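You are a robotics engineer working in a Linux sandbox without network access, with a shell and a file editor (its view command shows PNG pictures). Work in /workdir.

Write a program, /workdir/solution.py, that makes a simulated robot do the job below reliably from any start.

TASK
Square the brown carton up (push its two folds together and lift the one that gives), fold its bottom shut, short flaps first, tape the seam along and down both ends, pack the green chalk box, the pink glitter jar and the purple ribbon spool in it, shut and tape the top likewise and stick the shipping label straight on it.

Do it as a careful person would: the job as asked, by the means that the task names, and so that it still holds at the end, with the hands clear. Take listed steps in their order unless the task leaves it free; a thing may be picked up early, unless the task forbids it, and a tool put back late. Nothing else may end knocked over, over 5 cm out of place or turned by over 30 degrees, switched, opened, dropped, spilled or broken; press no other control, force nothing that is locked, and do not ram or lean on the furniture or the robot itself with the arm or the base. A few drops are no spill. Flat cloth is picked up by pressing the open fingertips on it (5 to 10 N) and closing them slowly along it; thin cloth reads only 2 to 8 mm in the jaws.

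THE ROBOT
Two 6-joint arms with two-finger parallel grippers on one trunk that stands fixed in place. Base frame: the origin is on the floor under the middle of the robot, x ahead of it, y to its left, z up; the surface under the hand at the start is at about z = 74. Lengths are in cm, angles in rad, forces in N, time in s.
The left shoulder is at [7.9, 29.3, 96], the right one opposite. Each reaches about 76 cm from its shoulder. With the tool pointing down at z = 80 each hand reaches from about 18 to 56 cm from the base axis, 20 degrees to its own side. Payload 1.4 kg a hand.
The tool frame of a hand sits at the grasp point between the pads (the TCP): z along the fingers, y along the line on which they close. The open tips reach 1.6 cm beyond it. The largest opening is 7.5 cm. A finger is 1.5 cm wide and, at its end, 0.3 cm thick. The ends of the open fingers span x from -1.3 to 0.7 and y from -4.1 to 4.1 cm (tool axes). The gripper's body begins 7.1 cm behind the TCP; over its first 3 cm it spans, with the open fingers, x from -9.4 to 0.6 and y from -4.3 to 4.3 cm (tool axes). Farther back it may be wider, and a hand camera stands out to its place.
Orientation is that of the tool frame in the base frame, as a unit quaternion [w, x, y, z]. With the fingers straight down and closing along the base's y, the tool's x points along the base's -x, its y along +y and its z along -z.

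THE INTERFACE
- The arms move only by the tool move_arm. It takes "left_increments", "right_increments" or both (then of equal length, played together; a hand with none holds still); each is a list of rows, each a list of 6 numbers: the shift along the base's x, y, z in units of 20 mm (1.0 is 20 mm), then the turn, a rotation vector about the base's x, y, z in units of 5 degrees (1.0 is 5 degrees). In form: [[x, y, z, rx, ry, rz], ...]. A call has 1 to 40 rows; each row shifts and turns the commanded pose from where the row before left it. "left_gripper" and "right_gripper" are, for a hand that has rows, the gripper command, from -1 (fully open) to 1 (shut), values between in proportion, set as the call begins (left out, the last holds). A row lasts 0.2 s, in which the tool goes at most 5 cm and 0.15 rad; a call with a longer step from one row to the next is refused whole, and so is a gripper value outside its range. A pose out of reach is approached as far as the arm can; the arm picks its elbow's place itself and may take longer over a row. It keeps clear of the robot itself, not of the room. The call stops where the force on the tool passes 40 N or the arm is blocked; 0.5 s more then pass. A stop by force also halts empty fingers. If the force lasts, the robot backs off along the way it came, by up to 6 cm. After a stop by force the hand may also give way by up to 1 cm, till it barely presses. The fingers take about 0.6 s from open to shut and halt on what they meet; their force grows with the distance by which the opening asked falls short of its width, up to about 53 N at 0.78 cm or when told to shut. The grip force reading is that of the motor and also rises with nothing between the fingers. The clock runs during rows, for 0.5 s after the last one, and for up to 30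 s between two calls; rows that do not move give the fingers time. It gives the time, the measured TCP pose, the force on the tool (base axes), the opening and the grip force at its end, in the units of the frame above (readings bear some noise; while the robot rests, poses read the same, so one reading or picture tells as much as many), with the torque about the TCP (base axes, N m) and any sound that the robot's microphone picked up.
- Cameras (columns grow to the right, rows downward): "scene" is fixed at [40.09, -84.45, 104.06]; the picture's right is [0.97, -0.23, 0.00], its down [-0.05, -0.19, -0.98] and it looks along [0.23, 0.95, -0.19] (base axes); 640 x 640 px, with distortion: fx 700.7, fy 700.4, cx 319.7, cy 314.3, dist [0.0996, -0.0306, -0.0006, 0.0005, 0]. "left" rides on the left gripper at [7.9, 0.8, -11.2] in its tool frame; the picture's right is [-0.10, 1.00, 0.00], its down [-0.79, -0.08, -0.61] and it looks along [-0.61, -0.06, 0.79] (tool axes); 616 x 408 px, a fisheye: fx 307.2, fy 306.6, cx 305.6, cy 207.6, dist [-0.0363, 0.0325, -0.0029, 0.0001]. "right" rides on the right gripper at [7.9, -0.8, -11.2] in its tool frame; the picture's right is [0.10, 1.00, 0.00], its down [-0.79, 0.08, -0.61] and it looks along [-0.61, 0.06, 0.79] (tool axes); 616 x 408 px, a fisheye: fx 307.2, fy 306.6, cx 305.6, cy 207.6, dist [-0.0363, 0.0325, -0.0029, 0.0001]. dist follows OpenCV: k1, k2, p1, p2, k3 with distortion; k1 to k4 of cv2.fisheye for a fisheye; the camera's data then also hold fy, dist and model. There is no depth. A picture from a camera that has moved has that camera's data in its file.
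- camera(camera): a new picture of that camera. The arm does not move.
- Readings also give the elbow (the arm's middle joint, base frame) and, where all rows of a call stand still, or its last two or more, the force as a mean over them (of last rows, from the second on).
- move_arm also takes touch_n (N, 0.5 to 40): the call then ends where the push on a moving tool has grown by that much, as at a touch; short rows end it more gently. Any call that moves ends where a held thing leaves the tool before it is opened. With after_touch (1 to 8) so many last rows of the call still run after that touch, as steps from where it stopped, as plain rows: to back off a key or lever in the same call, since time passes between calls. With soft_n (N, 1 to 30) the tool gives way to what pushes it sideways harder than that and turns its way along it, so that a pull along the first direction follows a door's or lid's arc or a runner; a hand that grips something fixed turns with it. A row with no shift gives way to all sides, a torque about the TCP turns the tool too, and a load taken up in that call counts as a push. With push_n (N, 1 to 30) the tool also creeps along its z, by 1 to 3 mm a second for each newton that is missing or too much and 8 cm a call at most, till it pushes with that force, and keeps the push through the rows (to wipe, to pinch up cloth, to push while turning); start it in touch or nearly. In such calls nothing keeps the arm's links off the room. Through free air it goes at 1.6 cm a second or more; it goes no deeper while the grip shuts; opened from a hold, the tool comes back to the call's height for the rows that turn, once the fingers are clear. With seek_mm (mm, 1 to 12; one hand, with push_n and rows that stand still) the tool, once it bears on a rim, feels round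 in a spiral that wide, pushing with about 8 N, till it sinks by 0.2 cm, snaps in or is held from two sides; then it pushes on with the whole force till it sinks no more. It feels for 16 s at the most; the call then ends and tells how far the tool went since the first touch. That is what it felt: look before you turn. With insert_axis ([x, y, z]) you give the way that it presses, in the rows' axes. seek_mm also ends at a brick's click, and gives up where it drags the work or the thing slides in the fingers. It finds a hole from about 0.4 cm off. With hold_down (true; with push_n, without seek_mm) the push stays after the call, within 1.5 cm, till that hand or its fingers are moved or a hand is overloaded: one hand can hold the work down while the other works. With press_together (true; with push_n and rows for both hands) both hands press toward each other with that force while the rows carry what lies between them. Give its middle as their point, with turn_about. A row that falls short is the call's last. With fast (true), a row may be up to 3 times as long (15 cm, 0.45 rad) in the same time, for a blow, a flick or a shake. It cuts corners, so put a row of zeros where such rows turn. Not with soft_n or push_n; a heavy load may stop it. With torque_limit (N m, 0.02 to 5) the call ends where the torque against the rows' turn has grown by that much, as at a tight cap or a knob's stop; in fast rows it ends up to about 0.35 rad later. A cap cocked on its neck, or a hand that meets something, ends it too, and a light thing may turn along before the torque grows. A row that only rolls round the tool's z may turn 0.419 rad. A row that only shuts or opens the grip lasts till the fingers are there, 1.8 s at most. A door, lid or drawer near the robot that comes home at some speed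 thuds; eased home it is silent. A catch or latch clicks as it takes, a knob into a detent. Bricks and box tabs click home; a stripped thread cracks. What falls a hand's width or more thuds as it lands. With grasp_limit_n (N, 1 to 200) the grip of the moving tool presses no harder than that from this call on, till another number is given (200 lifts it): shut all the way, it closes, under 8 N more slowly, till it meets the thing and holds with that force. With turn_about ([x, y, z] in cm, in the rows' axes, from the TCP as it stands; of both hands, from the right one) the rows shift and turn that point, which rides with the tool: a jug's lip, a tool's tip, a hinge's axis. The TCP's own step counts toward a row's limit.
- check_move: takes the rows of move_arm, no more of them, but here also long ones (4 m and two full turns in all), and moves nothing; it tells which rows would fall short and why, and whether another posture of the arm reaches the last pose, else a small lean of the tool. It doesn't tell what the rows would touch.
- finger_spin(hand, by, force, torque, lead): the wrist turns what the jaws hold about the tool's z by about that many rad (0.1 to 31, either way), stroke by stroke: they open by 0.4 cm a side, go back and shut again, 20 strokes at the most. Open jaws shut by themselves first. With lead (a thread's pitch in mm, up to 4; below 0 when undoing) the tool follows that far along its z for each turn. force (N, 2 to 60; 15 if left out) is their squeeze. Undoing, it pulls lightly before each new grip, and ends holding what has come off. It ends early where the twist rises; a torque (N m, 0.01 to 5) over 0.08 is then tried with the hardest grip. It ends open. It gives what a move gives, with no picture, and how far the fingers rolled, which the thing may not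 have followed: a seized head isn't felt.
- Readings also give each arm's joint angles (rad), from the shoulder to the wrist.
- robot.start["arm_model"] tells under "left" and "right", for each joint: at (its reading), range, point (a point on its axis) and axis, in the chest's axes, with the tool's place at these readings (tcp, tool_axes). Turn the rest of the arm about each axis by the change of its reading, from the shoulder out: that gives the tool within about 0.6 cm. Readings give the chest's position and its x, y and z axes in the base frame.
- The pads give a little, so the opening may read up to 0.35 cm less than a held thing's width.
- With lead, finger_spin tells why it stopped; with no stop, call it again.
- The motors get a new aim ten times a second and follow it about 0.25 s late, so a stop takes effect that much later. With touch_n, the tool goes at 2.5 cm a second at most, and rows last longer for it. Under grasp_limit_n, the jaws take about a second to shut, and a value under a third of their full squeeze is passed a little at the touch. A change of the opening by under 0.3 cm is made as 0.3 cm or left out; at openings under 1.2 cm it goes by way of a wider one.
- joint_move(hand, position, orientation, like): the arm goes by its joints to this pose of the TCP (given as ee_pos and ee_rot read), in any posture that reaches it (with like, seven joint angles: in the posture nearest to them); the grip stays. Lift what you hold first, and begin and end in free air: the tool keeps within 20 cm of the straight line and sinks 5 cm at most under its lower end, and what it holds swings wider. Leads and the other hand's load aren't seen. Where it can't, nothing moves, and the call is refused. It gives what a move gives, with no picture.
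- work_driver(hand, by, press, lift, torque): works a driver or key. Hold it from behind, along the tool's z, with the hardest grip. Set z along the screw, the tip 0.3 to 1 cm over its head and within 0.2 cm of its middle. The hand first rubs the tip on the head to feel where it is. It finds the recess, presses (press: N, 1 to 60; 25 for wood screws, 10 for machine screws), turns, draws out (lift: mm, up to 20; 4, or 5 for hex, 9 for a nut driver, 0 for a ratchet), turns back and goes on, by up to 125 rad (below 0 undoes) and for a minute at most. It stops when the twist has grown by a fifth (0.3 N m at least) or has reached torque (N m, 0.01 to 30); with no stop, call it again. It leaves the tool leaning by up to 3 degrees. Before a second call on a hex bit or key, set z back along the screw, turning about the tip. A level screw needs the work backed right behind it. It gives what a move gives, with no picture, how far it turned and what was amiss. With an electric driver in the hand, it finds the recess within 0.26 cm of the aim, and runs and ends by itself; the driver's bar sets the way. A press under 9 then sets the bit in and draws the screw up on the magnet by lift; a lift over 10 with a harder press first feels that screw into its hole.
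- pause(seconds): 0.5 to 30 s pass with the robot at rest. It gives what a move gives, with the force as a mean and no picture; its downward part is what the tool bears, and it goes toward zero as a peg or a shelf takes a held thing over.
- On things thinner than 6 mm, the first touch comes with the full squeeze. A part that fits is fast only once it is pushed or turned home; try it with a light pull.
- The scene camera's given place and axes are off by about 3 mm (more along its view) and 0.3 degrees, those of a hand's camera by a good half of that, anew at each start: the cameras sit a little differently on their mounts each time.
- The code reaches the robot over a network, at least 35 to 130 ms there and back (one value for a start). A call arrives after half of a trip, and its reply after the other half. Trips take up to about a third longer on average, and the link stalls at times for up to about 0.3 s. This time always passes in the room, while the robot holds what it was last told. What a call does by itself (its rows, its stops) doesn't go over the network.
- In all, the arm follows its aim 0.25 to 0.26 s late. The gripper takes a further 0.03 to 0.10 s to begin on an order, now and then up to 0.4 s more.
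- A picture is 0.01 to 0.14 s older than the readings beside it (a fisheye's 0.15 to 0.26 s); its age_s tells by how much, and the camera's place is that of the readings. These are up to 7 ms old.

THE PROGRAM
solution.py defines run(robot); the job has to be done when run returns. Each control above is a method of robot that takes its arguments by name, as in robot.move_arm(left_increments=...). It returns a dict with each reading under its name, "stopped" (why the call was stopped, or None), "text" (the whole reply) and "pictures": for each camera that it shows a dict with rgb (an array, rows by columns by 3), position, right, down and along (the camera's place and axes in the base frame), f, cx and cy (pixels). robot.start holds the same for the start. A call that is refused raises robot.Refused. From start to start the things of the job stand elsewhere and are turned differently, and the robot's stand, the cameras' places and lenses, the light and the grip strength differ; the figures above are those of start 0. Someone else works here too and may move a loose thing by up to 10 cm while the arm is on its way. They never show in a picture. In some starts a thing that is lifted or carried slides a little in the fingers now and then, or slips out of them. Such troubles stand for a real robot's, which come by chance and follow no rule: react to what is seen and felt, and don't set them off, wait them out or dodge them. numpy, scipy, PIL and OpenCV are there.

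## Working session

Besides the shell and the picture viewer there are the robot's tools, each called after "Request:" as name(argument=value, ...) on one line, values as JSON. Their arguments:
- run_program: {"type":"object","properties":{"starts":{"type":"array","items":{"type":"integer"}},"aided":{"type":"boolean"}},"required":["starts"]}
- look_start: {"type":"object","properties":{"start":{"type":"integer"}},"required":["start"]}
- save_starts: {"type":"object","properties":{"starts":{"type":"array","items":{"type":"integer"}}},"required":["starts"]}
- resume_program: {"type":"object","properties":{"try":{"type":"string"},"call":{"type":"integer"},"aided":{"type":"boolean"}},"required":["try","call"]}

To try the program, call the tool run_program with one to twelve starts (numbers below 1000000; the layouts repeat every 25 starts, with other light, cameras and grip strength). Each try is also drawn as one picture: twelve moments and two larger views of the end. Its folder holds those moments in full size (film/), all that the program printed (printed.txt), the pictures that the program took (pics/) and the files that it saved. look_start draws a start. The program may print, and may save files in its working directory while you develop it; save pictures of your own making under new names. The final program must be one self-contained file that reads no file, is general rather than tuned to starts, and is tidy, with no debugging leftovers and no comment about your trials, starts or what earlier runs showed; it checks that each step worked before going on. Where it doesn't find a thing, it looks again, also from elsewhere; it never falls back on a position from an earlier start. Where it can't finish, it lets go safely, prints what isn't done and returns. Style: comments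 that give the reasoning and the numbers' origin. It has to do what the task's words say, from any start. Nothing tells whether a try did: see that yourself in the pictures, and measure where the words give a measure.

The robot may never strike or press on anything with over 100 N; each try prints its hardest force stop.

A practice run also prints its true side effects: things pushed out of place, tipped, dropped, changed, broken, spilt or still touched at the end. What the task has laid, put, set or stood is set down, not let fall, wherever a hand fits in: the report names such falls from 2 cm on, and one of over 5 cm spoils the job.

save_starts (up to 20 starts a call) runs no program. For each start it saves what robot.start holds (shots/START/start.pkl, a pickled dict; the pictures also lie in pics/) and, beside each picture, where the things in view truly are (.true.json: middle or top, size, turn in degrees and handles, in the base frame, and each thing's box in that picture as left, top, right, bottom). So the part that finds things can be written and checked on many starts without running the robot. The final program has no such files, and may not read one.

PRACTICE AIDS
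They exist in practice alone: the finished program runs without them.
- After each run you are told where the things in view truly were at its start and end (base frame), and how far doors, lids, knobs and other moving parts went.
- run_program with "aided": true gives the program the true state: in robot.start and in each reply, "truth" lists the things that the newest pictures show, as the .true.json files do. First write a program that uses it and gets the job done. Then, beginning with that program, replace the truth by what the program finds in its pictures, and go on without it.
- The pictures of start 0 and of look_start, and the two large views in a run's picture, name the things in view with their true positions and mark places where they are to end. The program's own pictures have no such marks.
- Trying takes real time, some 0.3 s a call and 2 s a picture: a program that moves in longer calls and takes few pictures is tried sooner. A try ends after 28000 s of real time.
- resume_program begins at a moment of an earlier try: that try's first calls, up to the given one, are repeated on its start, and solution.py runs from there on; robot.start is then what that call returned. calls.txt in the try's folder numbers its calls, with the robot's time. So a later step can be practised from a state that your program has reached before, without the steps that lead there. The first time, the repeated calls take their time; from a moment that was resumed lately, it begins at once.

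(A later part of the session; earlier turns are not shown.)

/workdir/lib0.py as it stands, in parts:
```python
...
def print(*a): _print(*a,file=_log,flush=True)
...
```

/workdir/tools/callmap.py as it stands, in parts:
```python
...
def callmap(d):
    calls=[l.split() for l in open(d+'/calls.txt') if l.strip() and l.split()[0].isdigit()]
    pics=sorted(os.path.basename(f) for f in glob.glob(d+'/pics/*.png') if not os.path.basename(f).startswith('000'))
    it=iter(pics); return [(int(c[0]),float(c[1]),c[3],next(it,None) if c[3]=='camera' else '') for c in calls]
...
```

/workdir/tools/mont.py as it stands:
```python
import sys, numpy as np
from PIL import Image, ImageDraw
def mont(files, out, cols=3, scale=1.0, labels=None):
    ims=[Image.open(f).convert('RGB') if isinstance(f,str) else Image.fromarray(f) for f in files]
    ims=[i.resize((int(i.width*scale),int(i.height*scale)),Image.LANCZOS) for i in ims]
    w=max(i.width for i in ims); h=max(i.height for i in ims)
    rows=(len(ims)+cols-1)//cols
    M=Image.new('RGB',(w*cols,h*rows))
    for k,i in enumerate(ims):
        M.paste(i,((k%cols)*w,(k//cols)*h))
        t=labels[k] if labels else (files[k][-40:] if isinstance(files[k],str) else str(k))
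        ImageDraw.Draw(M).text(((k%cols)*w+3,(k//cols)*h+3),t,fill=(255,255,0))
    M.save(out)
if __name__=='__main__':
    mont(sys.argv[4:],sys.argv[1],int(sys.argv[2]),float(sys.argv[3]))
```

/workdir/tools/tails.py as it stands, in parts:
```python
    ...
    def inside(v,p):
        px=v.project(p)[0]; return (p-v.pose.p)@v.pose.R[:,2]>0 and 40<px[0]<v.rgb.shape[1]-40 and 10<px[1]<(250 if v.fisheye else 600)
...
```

View /workdir/view/a.png

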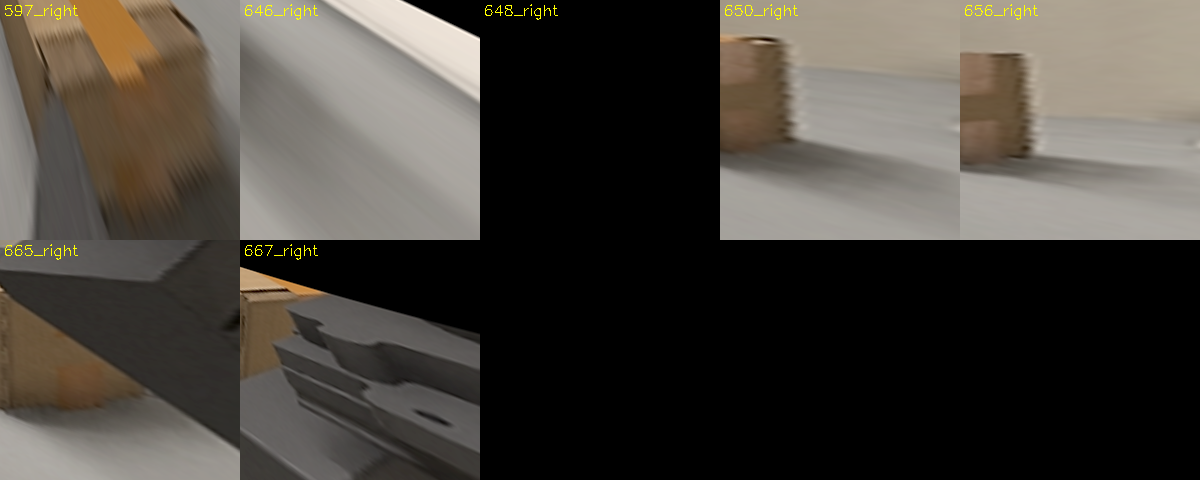

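```bash
cd /workdir && cat > tools/inside.py <<'E'
# usage: inside.py RUN : the last hand picture of each try that shows green and purple close together
import sys,glob,os,cv2,numpy as np
out=[]
for d in sorted(glob.glob(f'/workdir/runs/{sys.argv[1]}_start*')):
    fs=[f for f in sorted(glob.glob(d+'/pics/*.png')) if 'scene' not in f]
    best=None
    for f in fs[::-1]:
        im=cv2.imread(f); h=cv2.cvtColor(cv2.GaussianBlur(im,(3,3),0),cv2.COLOR_BGR2HSV)
        g=(h[...,0]>45)&(h[...,0]<85)&(h[...,1]>110)&(h[...,2]>22)
        p=(h[...,0]>125)&(h[...,0]<152)&(h[...,1]>90)&(h[...,2]>25)
        if g.sum()>120 and p.sum()>25:
            cg=np.median(np.argwhere(g),0); cp=np.median(np.argwhere(p),0)
            if np.linalg.norm(cg-cp)<200: best=(f,im,(cg+cp)/2); break
    if best is None: print(d,'none'); out.append(np.zeros((300,300,3),np.uint8)); continue
    f,im,c=best; r0=int(np.clip(c[0]-110,0,im.shape[0]-220)); c0=int(np.clip(c[1]-110,0,im.shape[1]-220))
    t=cv2.resize((255*(im[r0:r0+220,c0:c0+220]/255.)**0.65).astype(np.uint8),(300,300),interpolation=cv2.INTER_CUBIC)
    cv2.putText(t,d[-3:]+' '+os.path.basename(f)[:-4],(3,15),0,0.55,(0,255,255),2); out.append(t)
out+=[out[0]*0]*(-len(out)%4)
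cv2.imwrite('/workdir/view/a.png',np.vstack([np.hstack(out[i:i+4]) for i in range(0,len(out),4)]))
E
rm -f view/a.png; python3 tools/inside.py 161; ls view/a.png
```

```text
view/a.png
```

View /workdir/view/a.png

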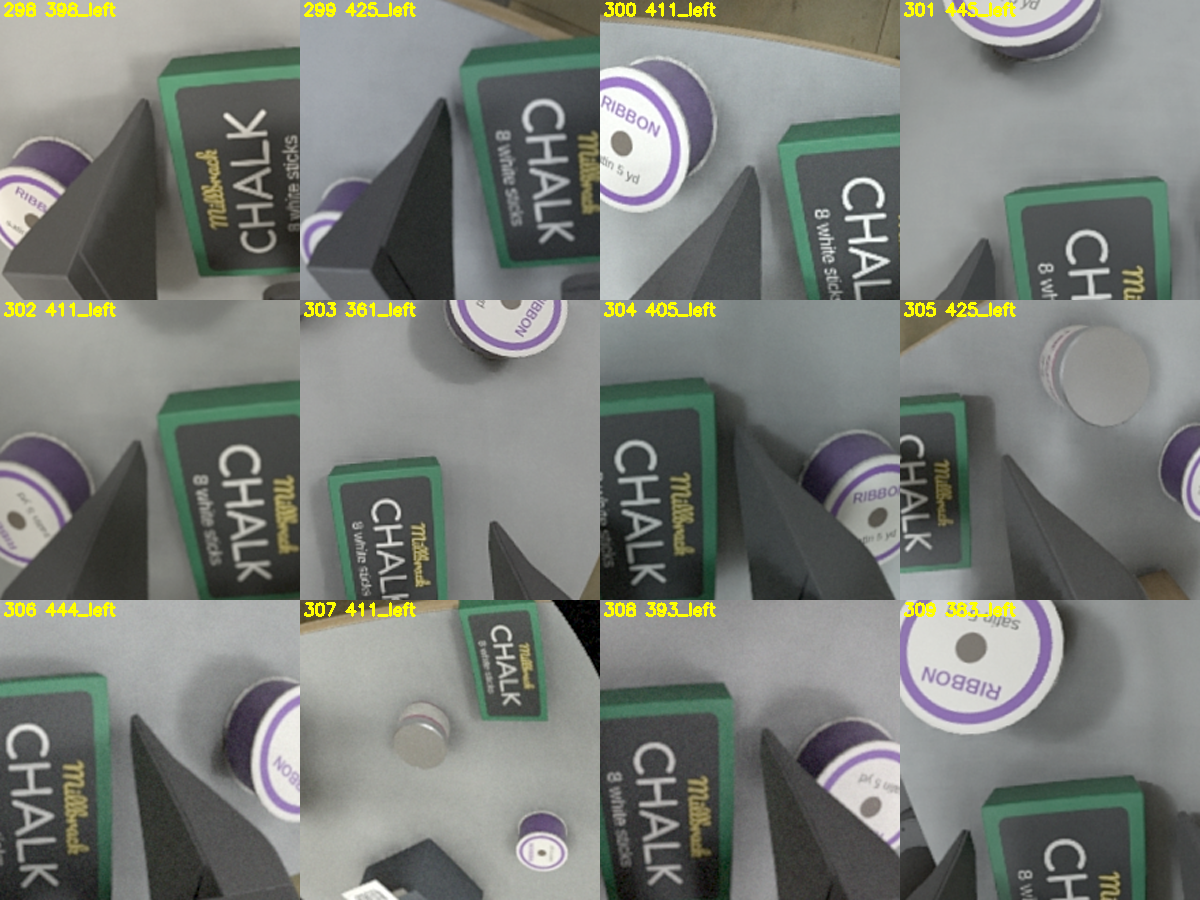

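```bash
cd /workdir && P=runs/161_start298/pics; F=$(ls $P/*.png | awk -F'/' '{split($NF,a,"_"); if (a[1]>398 && a[1]<500) print}' | head -30); python3 tools/mont.py view/m.png 6 0.38 $F; echo $F | wc -w
```

```text
24
```

View /workdir/view/m.png

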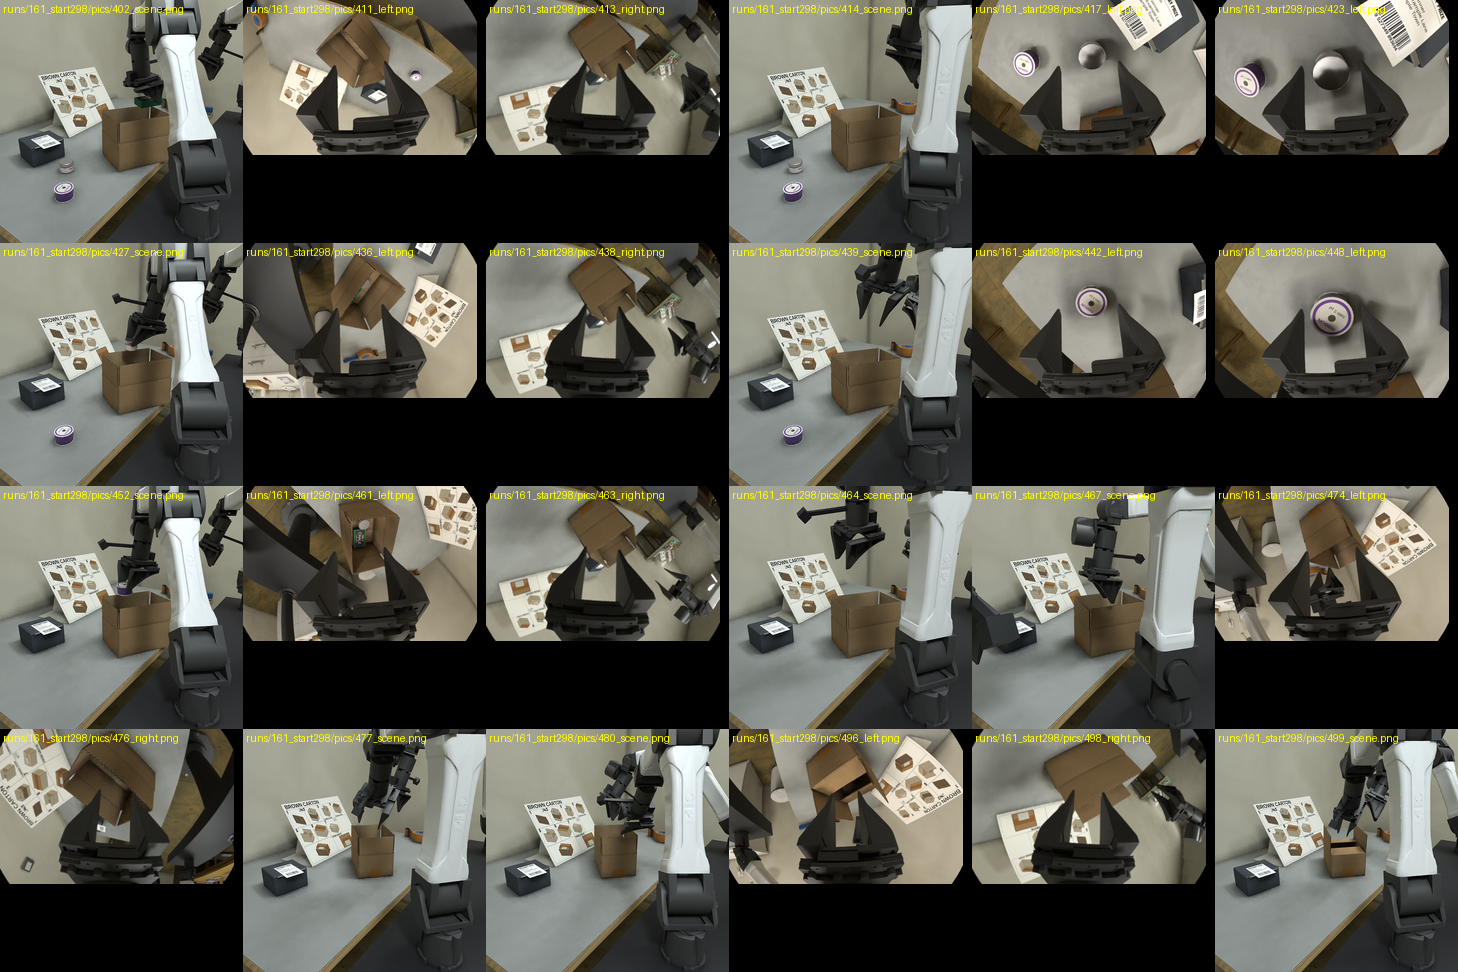

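```bash
cd /workdir && cat > /tmp/c.py <<'E'
import glob,os,cv2,numpy as np
first={298:398,299:425,300:411,301:445,302:411,303:361,304:405,305:425,306:444,307:411,308:393,309:383}
out=[]
for s,n0 in first.items():
    fs=sorted(glob.glob(f'/workdir/runs/161_start{s}/pics/*.png')); num=lambda f:int(os.path.basename(f).split('_')[0])
    last=None
    for f in fs:
        if 'left' in f and n0-5<num(f)<n0+130:
            h=cv2.cvtColor(cv2.GaussianBlur(cv2.imread(f),(3,3),0),cv2.COLOR_BGR2HSV)[40:260,220:400]
            if ((h[...,0]>122)&(h[...,0]<155)&(h[...,1]>70)&(h[...,2]>25)).sum()>500: last=f
    k=fs.index(last)
    left=next(f for f in fs[k+1:] if 'left' in f); scene=next(f for f in fs[fs.index(left):] if 'scene' in f)
    a=cv2.resize((255*(cv2.imread(left)[0:260,190:450]/255.)**0.6).astype(np.uint8),(250,250),interpolation=cv2.INTER_CUBIC)
    b=cv2.resize(cv2.imread(scene),(250,250),interpolation=cv2.INTER_AREA)
    cv2.putText(a,f'{s} {num(left)}',(3,15),0,0.55,(0,255,255),2); out+=[a,b]
cv2.imwrite('/workdir/view/a.png',np.vstack([np.hstack(out[i:i+6]) for i in range(0,len(out),6)]))
E
rm -f view/a.png; python3 /tmp/c.py; ls view/a.png
```

```text
view/a.png
```

View /workdir/view/a.png

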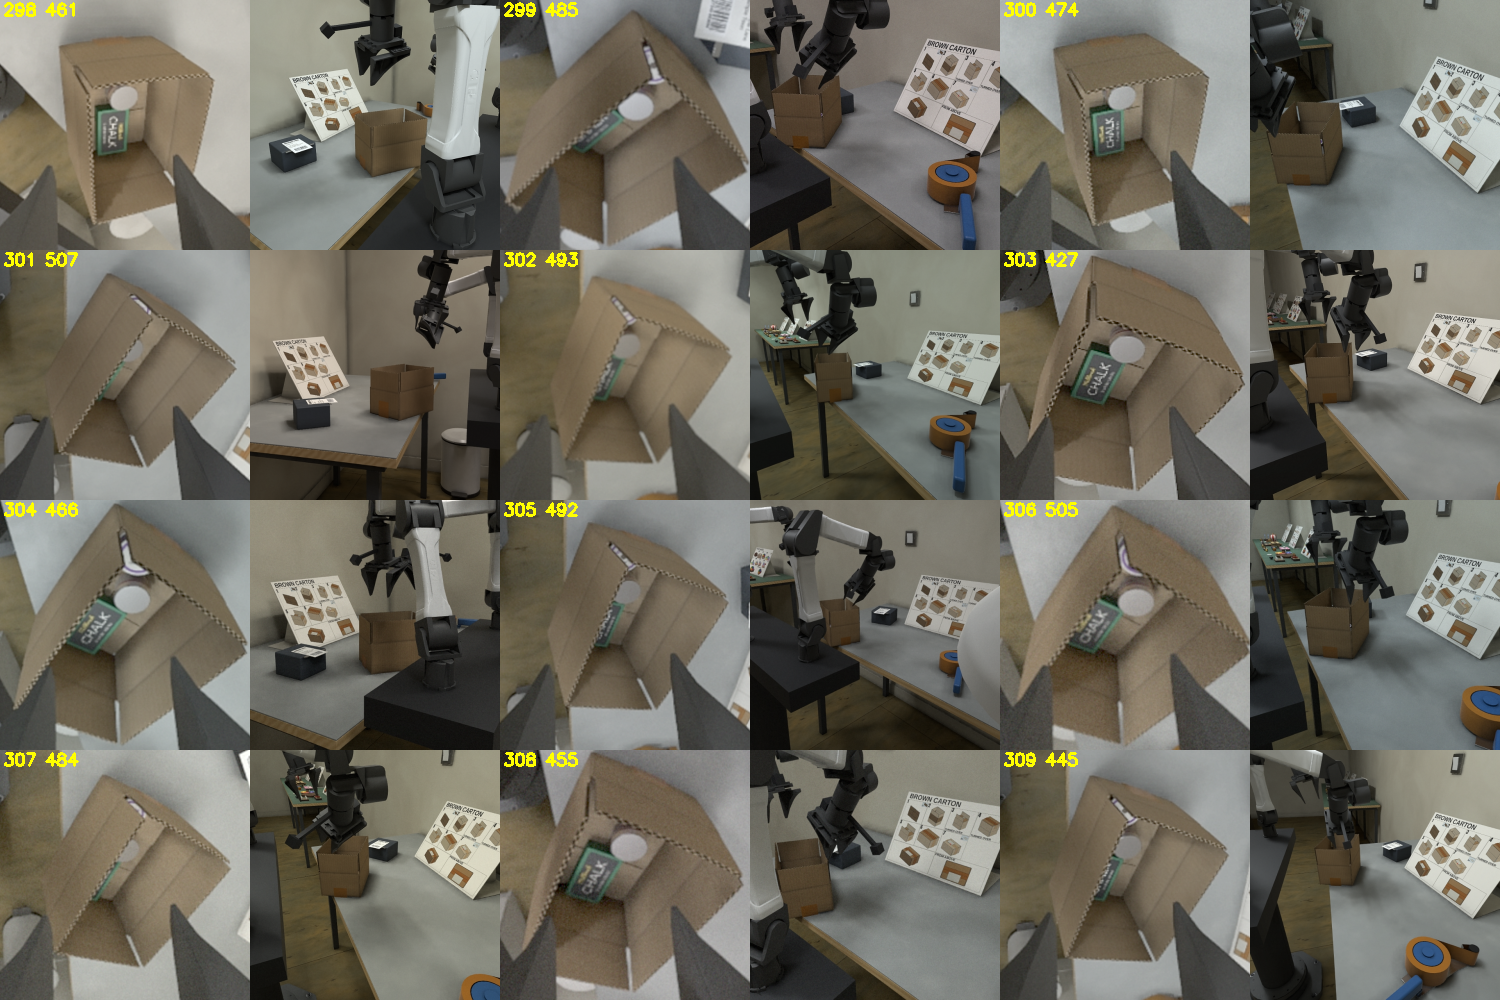

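```bash
cd /workdir && cmp solution.py runs/161_start298/solution.py && python3 -m py_compile solution.py && echo "identical to the tested file; compiles"; grep -nE "^(import|from) " solution.py; echo --- ; grep -nE "\bopen\(|pickle|truth|imwrite|imread|np\.(save|load)|DEV|TODO|debug|print\(" solution.py; echo ---; grep -niE "#.*\b(trial|trials|earlier run|runs? [0-9]+|start [0-9]+|starts)\b" solution.py; echo ---; sed -n 1,22p solution.py; tail -32 solution.py; for s in $(seq 298 309); do echo "$s: $(tr '\n' '|' < runs/161_start$s/printed.txt | cut -c1-170)"; done
```

```text
identical to the tested file; compiles
11:from contextlib import suppress
12:from copy import copy
13:from itertools import islice, product
15:import cv2
16:import numpy as np
17:from scipy.ndimage import gaussian_filter, map_coordinates, maximum_filter, uniform_filter
18:from scipy.optimize import least_squares, minimize
19:from scipy.spatial.distance import cdist
20:from scipy.spatial.transform import Rotation
---
2421:        print("The label sticks, but not straight.")
2834:            print(f"Could not {what}: {trouble}")
2849:    print("Not done: " + ", ".join(what for what, _ in steps) if steps else "The carton is packed, taped and labelled.")
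---
---
"""Square, tape, pack, seal and label a shipping carton with two soft arms.

The arms' readings are some degrees off and their force readings are mostly friction. So both
arms are first calibrated on the flat carton's outline; from then on a push is made by
commanding the give that it takes, and a touch is told by how far the tool lags. Every thing
is found by fitting its shape to the pictures, and looked at again after each move.

Lengths are in cm and forces in N. Joint angles are in rad, all other angles in degrees.
The steps of the job are listed in STEPS, at the end.
"""
from contextlib import suppress
from copy import copy
from itertools import islice, product

import cv2
import numpy as np
from scipy.ndimage import gaussian_filter, map_coordinates, maximum_filter, uniform_filter
from scipy.optimize import least_squares, minimize
from scipy.spatial.distance import cdist
from scipy.spatial.transform import Rotation

TABLE = 74.0  # height of the work top, cm

def take_step(job, what, step):
    """Tries a step up to four times, letting go and looking at the carton anew after each failure."""
    # A fit or a choice that has nothing to go on raises one of the last three.
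    troubles = Trouble, job.rig.robot.Refused, ValueError, LookupError, cv2.error
    for attempt in range(4):
        try:
            if attempt and job.carton:
                see_carton(job.rig, job.carton)
            step(job)
            return True
        except troubles as trouble:
            print(f"Could not {what}: {trouble}")
        for _ in range(3):
            with suppress(*troubles):
                job.let_go()
                break
    return False


def work(job, steps):
    """Takes the steps till one fails; the last, which tidies up, in any case."""
    *steps, last = steps
    while steps and take_step(job, *steps[0]):
        del steps[0]
    if not take_step(job, *last):
        steps.append(last)
    print("Not done: " + ", ".join(what for what, _ in steps) if steps else "The carton is packed, taped and labelled.")


def run(robot):
    work(Job(Rig(robot)), STEPS)
298: The carton is packed, taped and labelled.|
299: Could not put the gun back: stopped in row 20 (right hand): the held thing left the tool; the commanded pose is now the measured one|Could not put the gun back: the gun i
300: Could not square the carton: row 4 (row 4: the arm would meet the other arm; short by 0.4 cm and 0.0 rad)|The carton is packed, taped and labelled.|
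301: The carton is packed, taped and labelled.|
302: The carton is packed, taped and labelled.|
303: The carton is packed, taped and labelled.|
304: The carton is packed, taped and labelled.|
305: The carton is packed, taped and labelled.|
306: The carton is packed, taped and labelled.|
307: The carton is packed, taped and labelled.|
308: The carton is packed, taped and labelled.|
309: The carton is packed, taped and labelled.|
```

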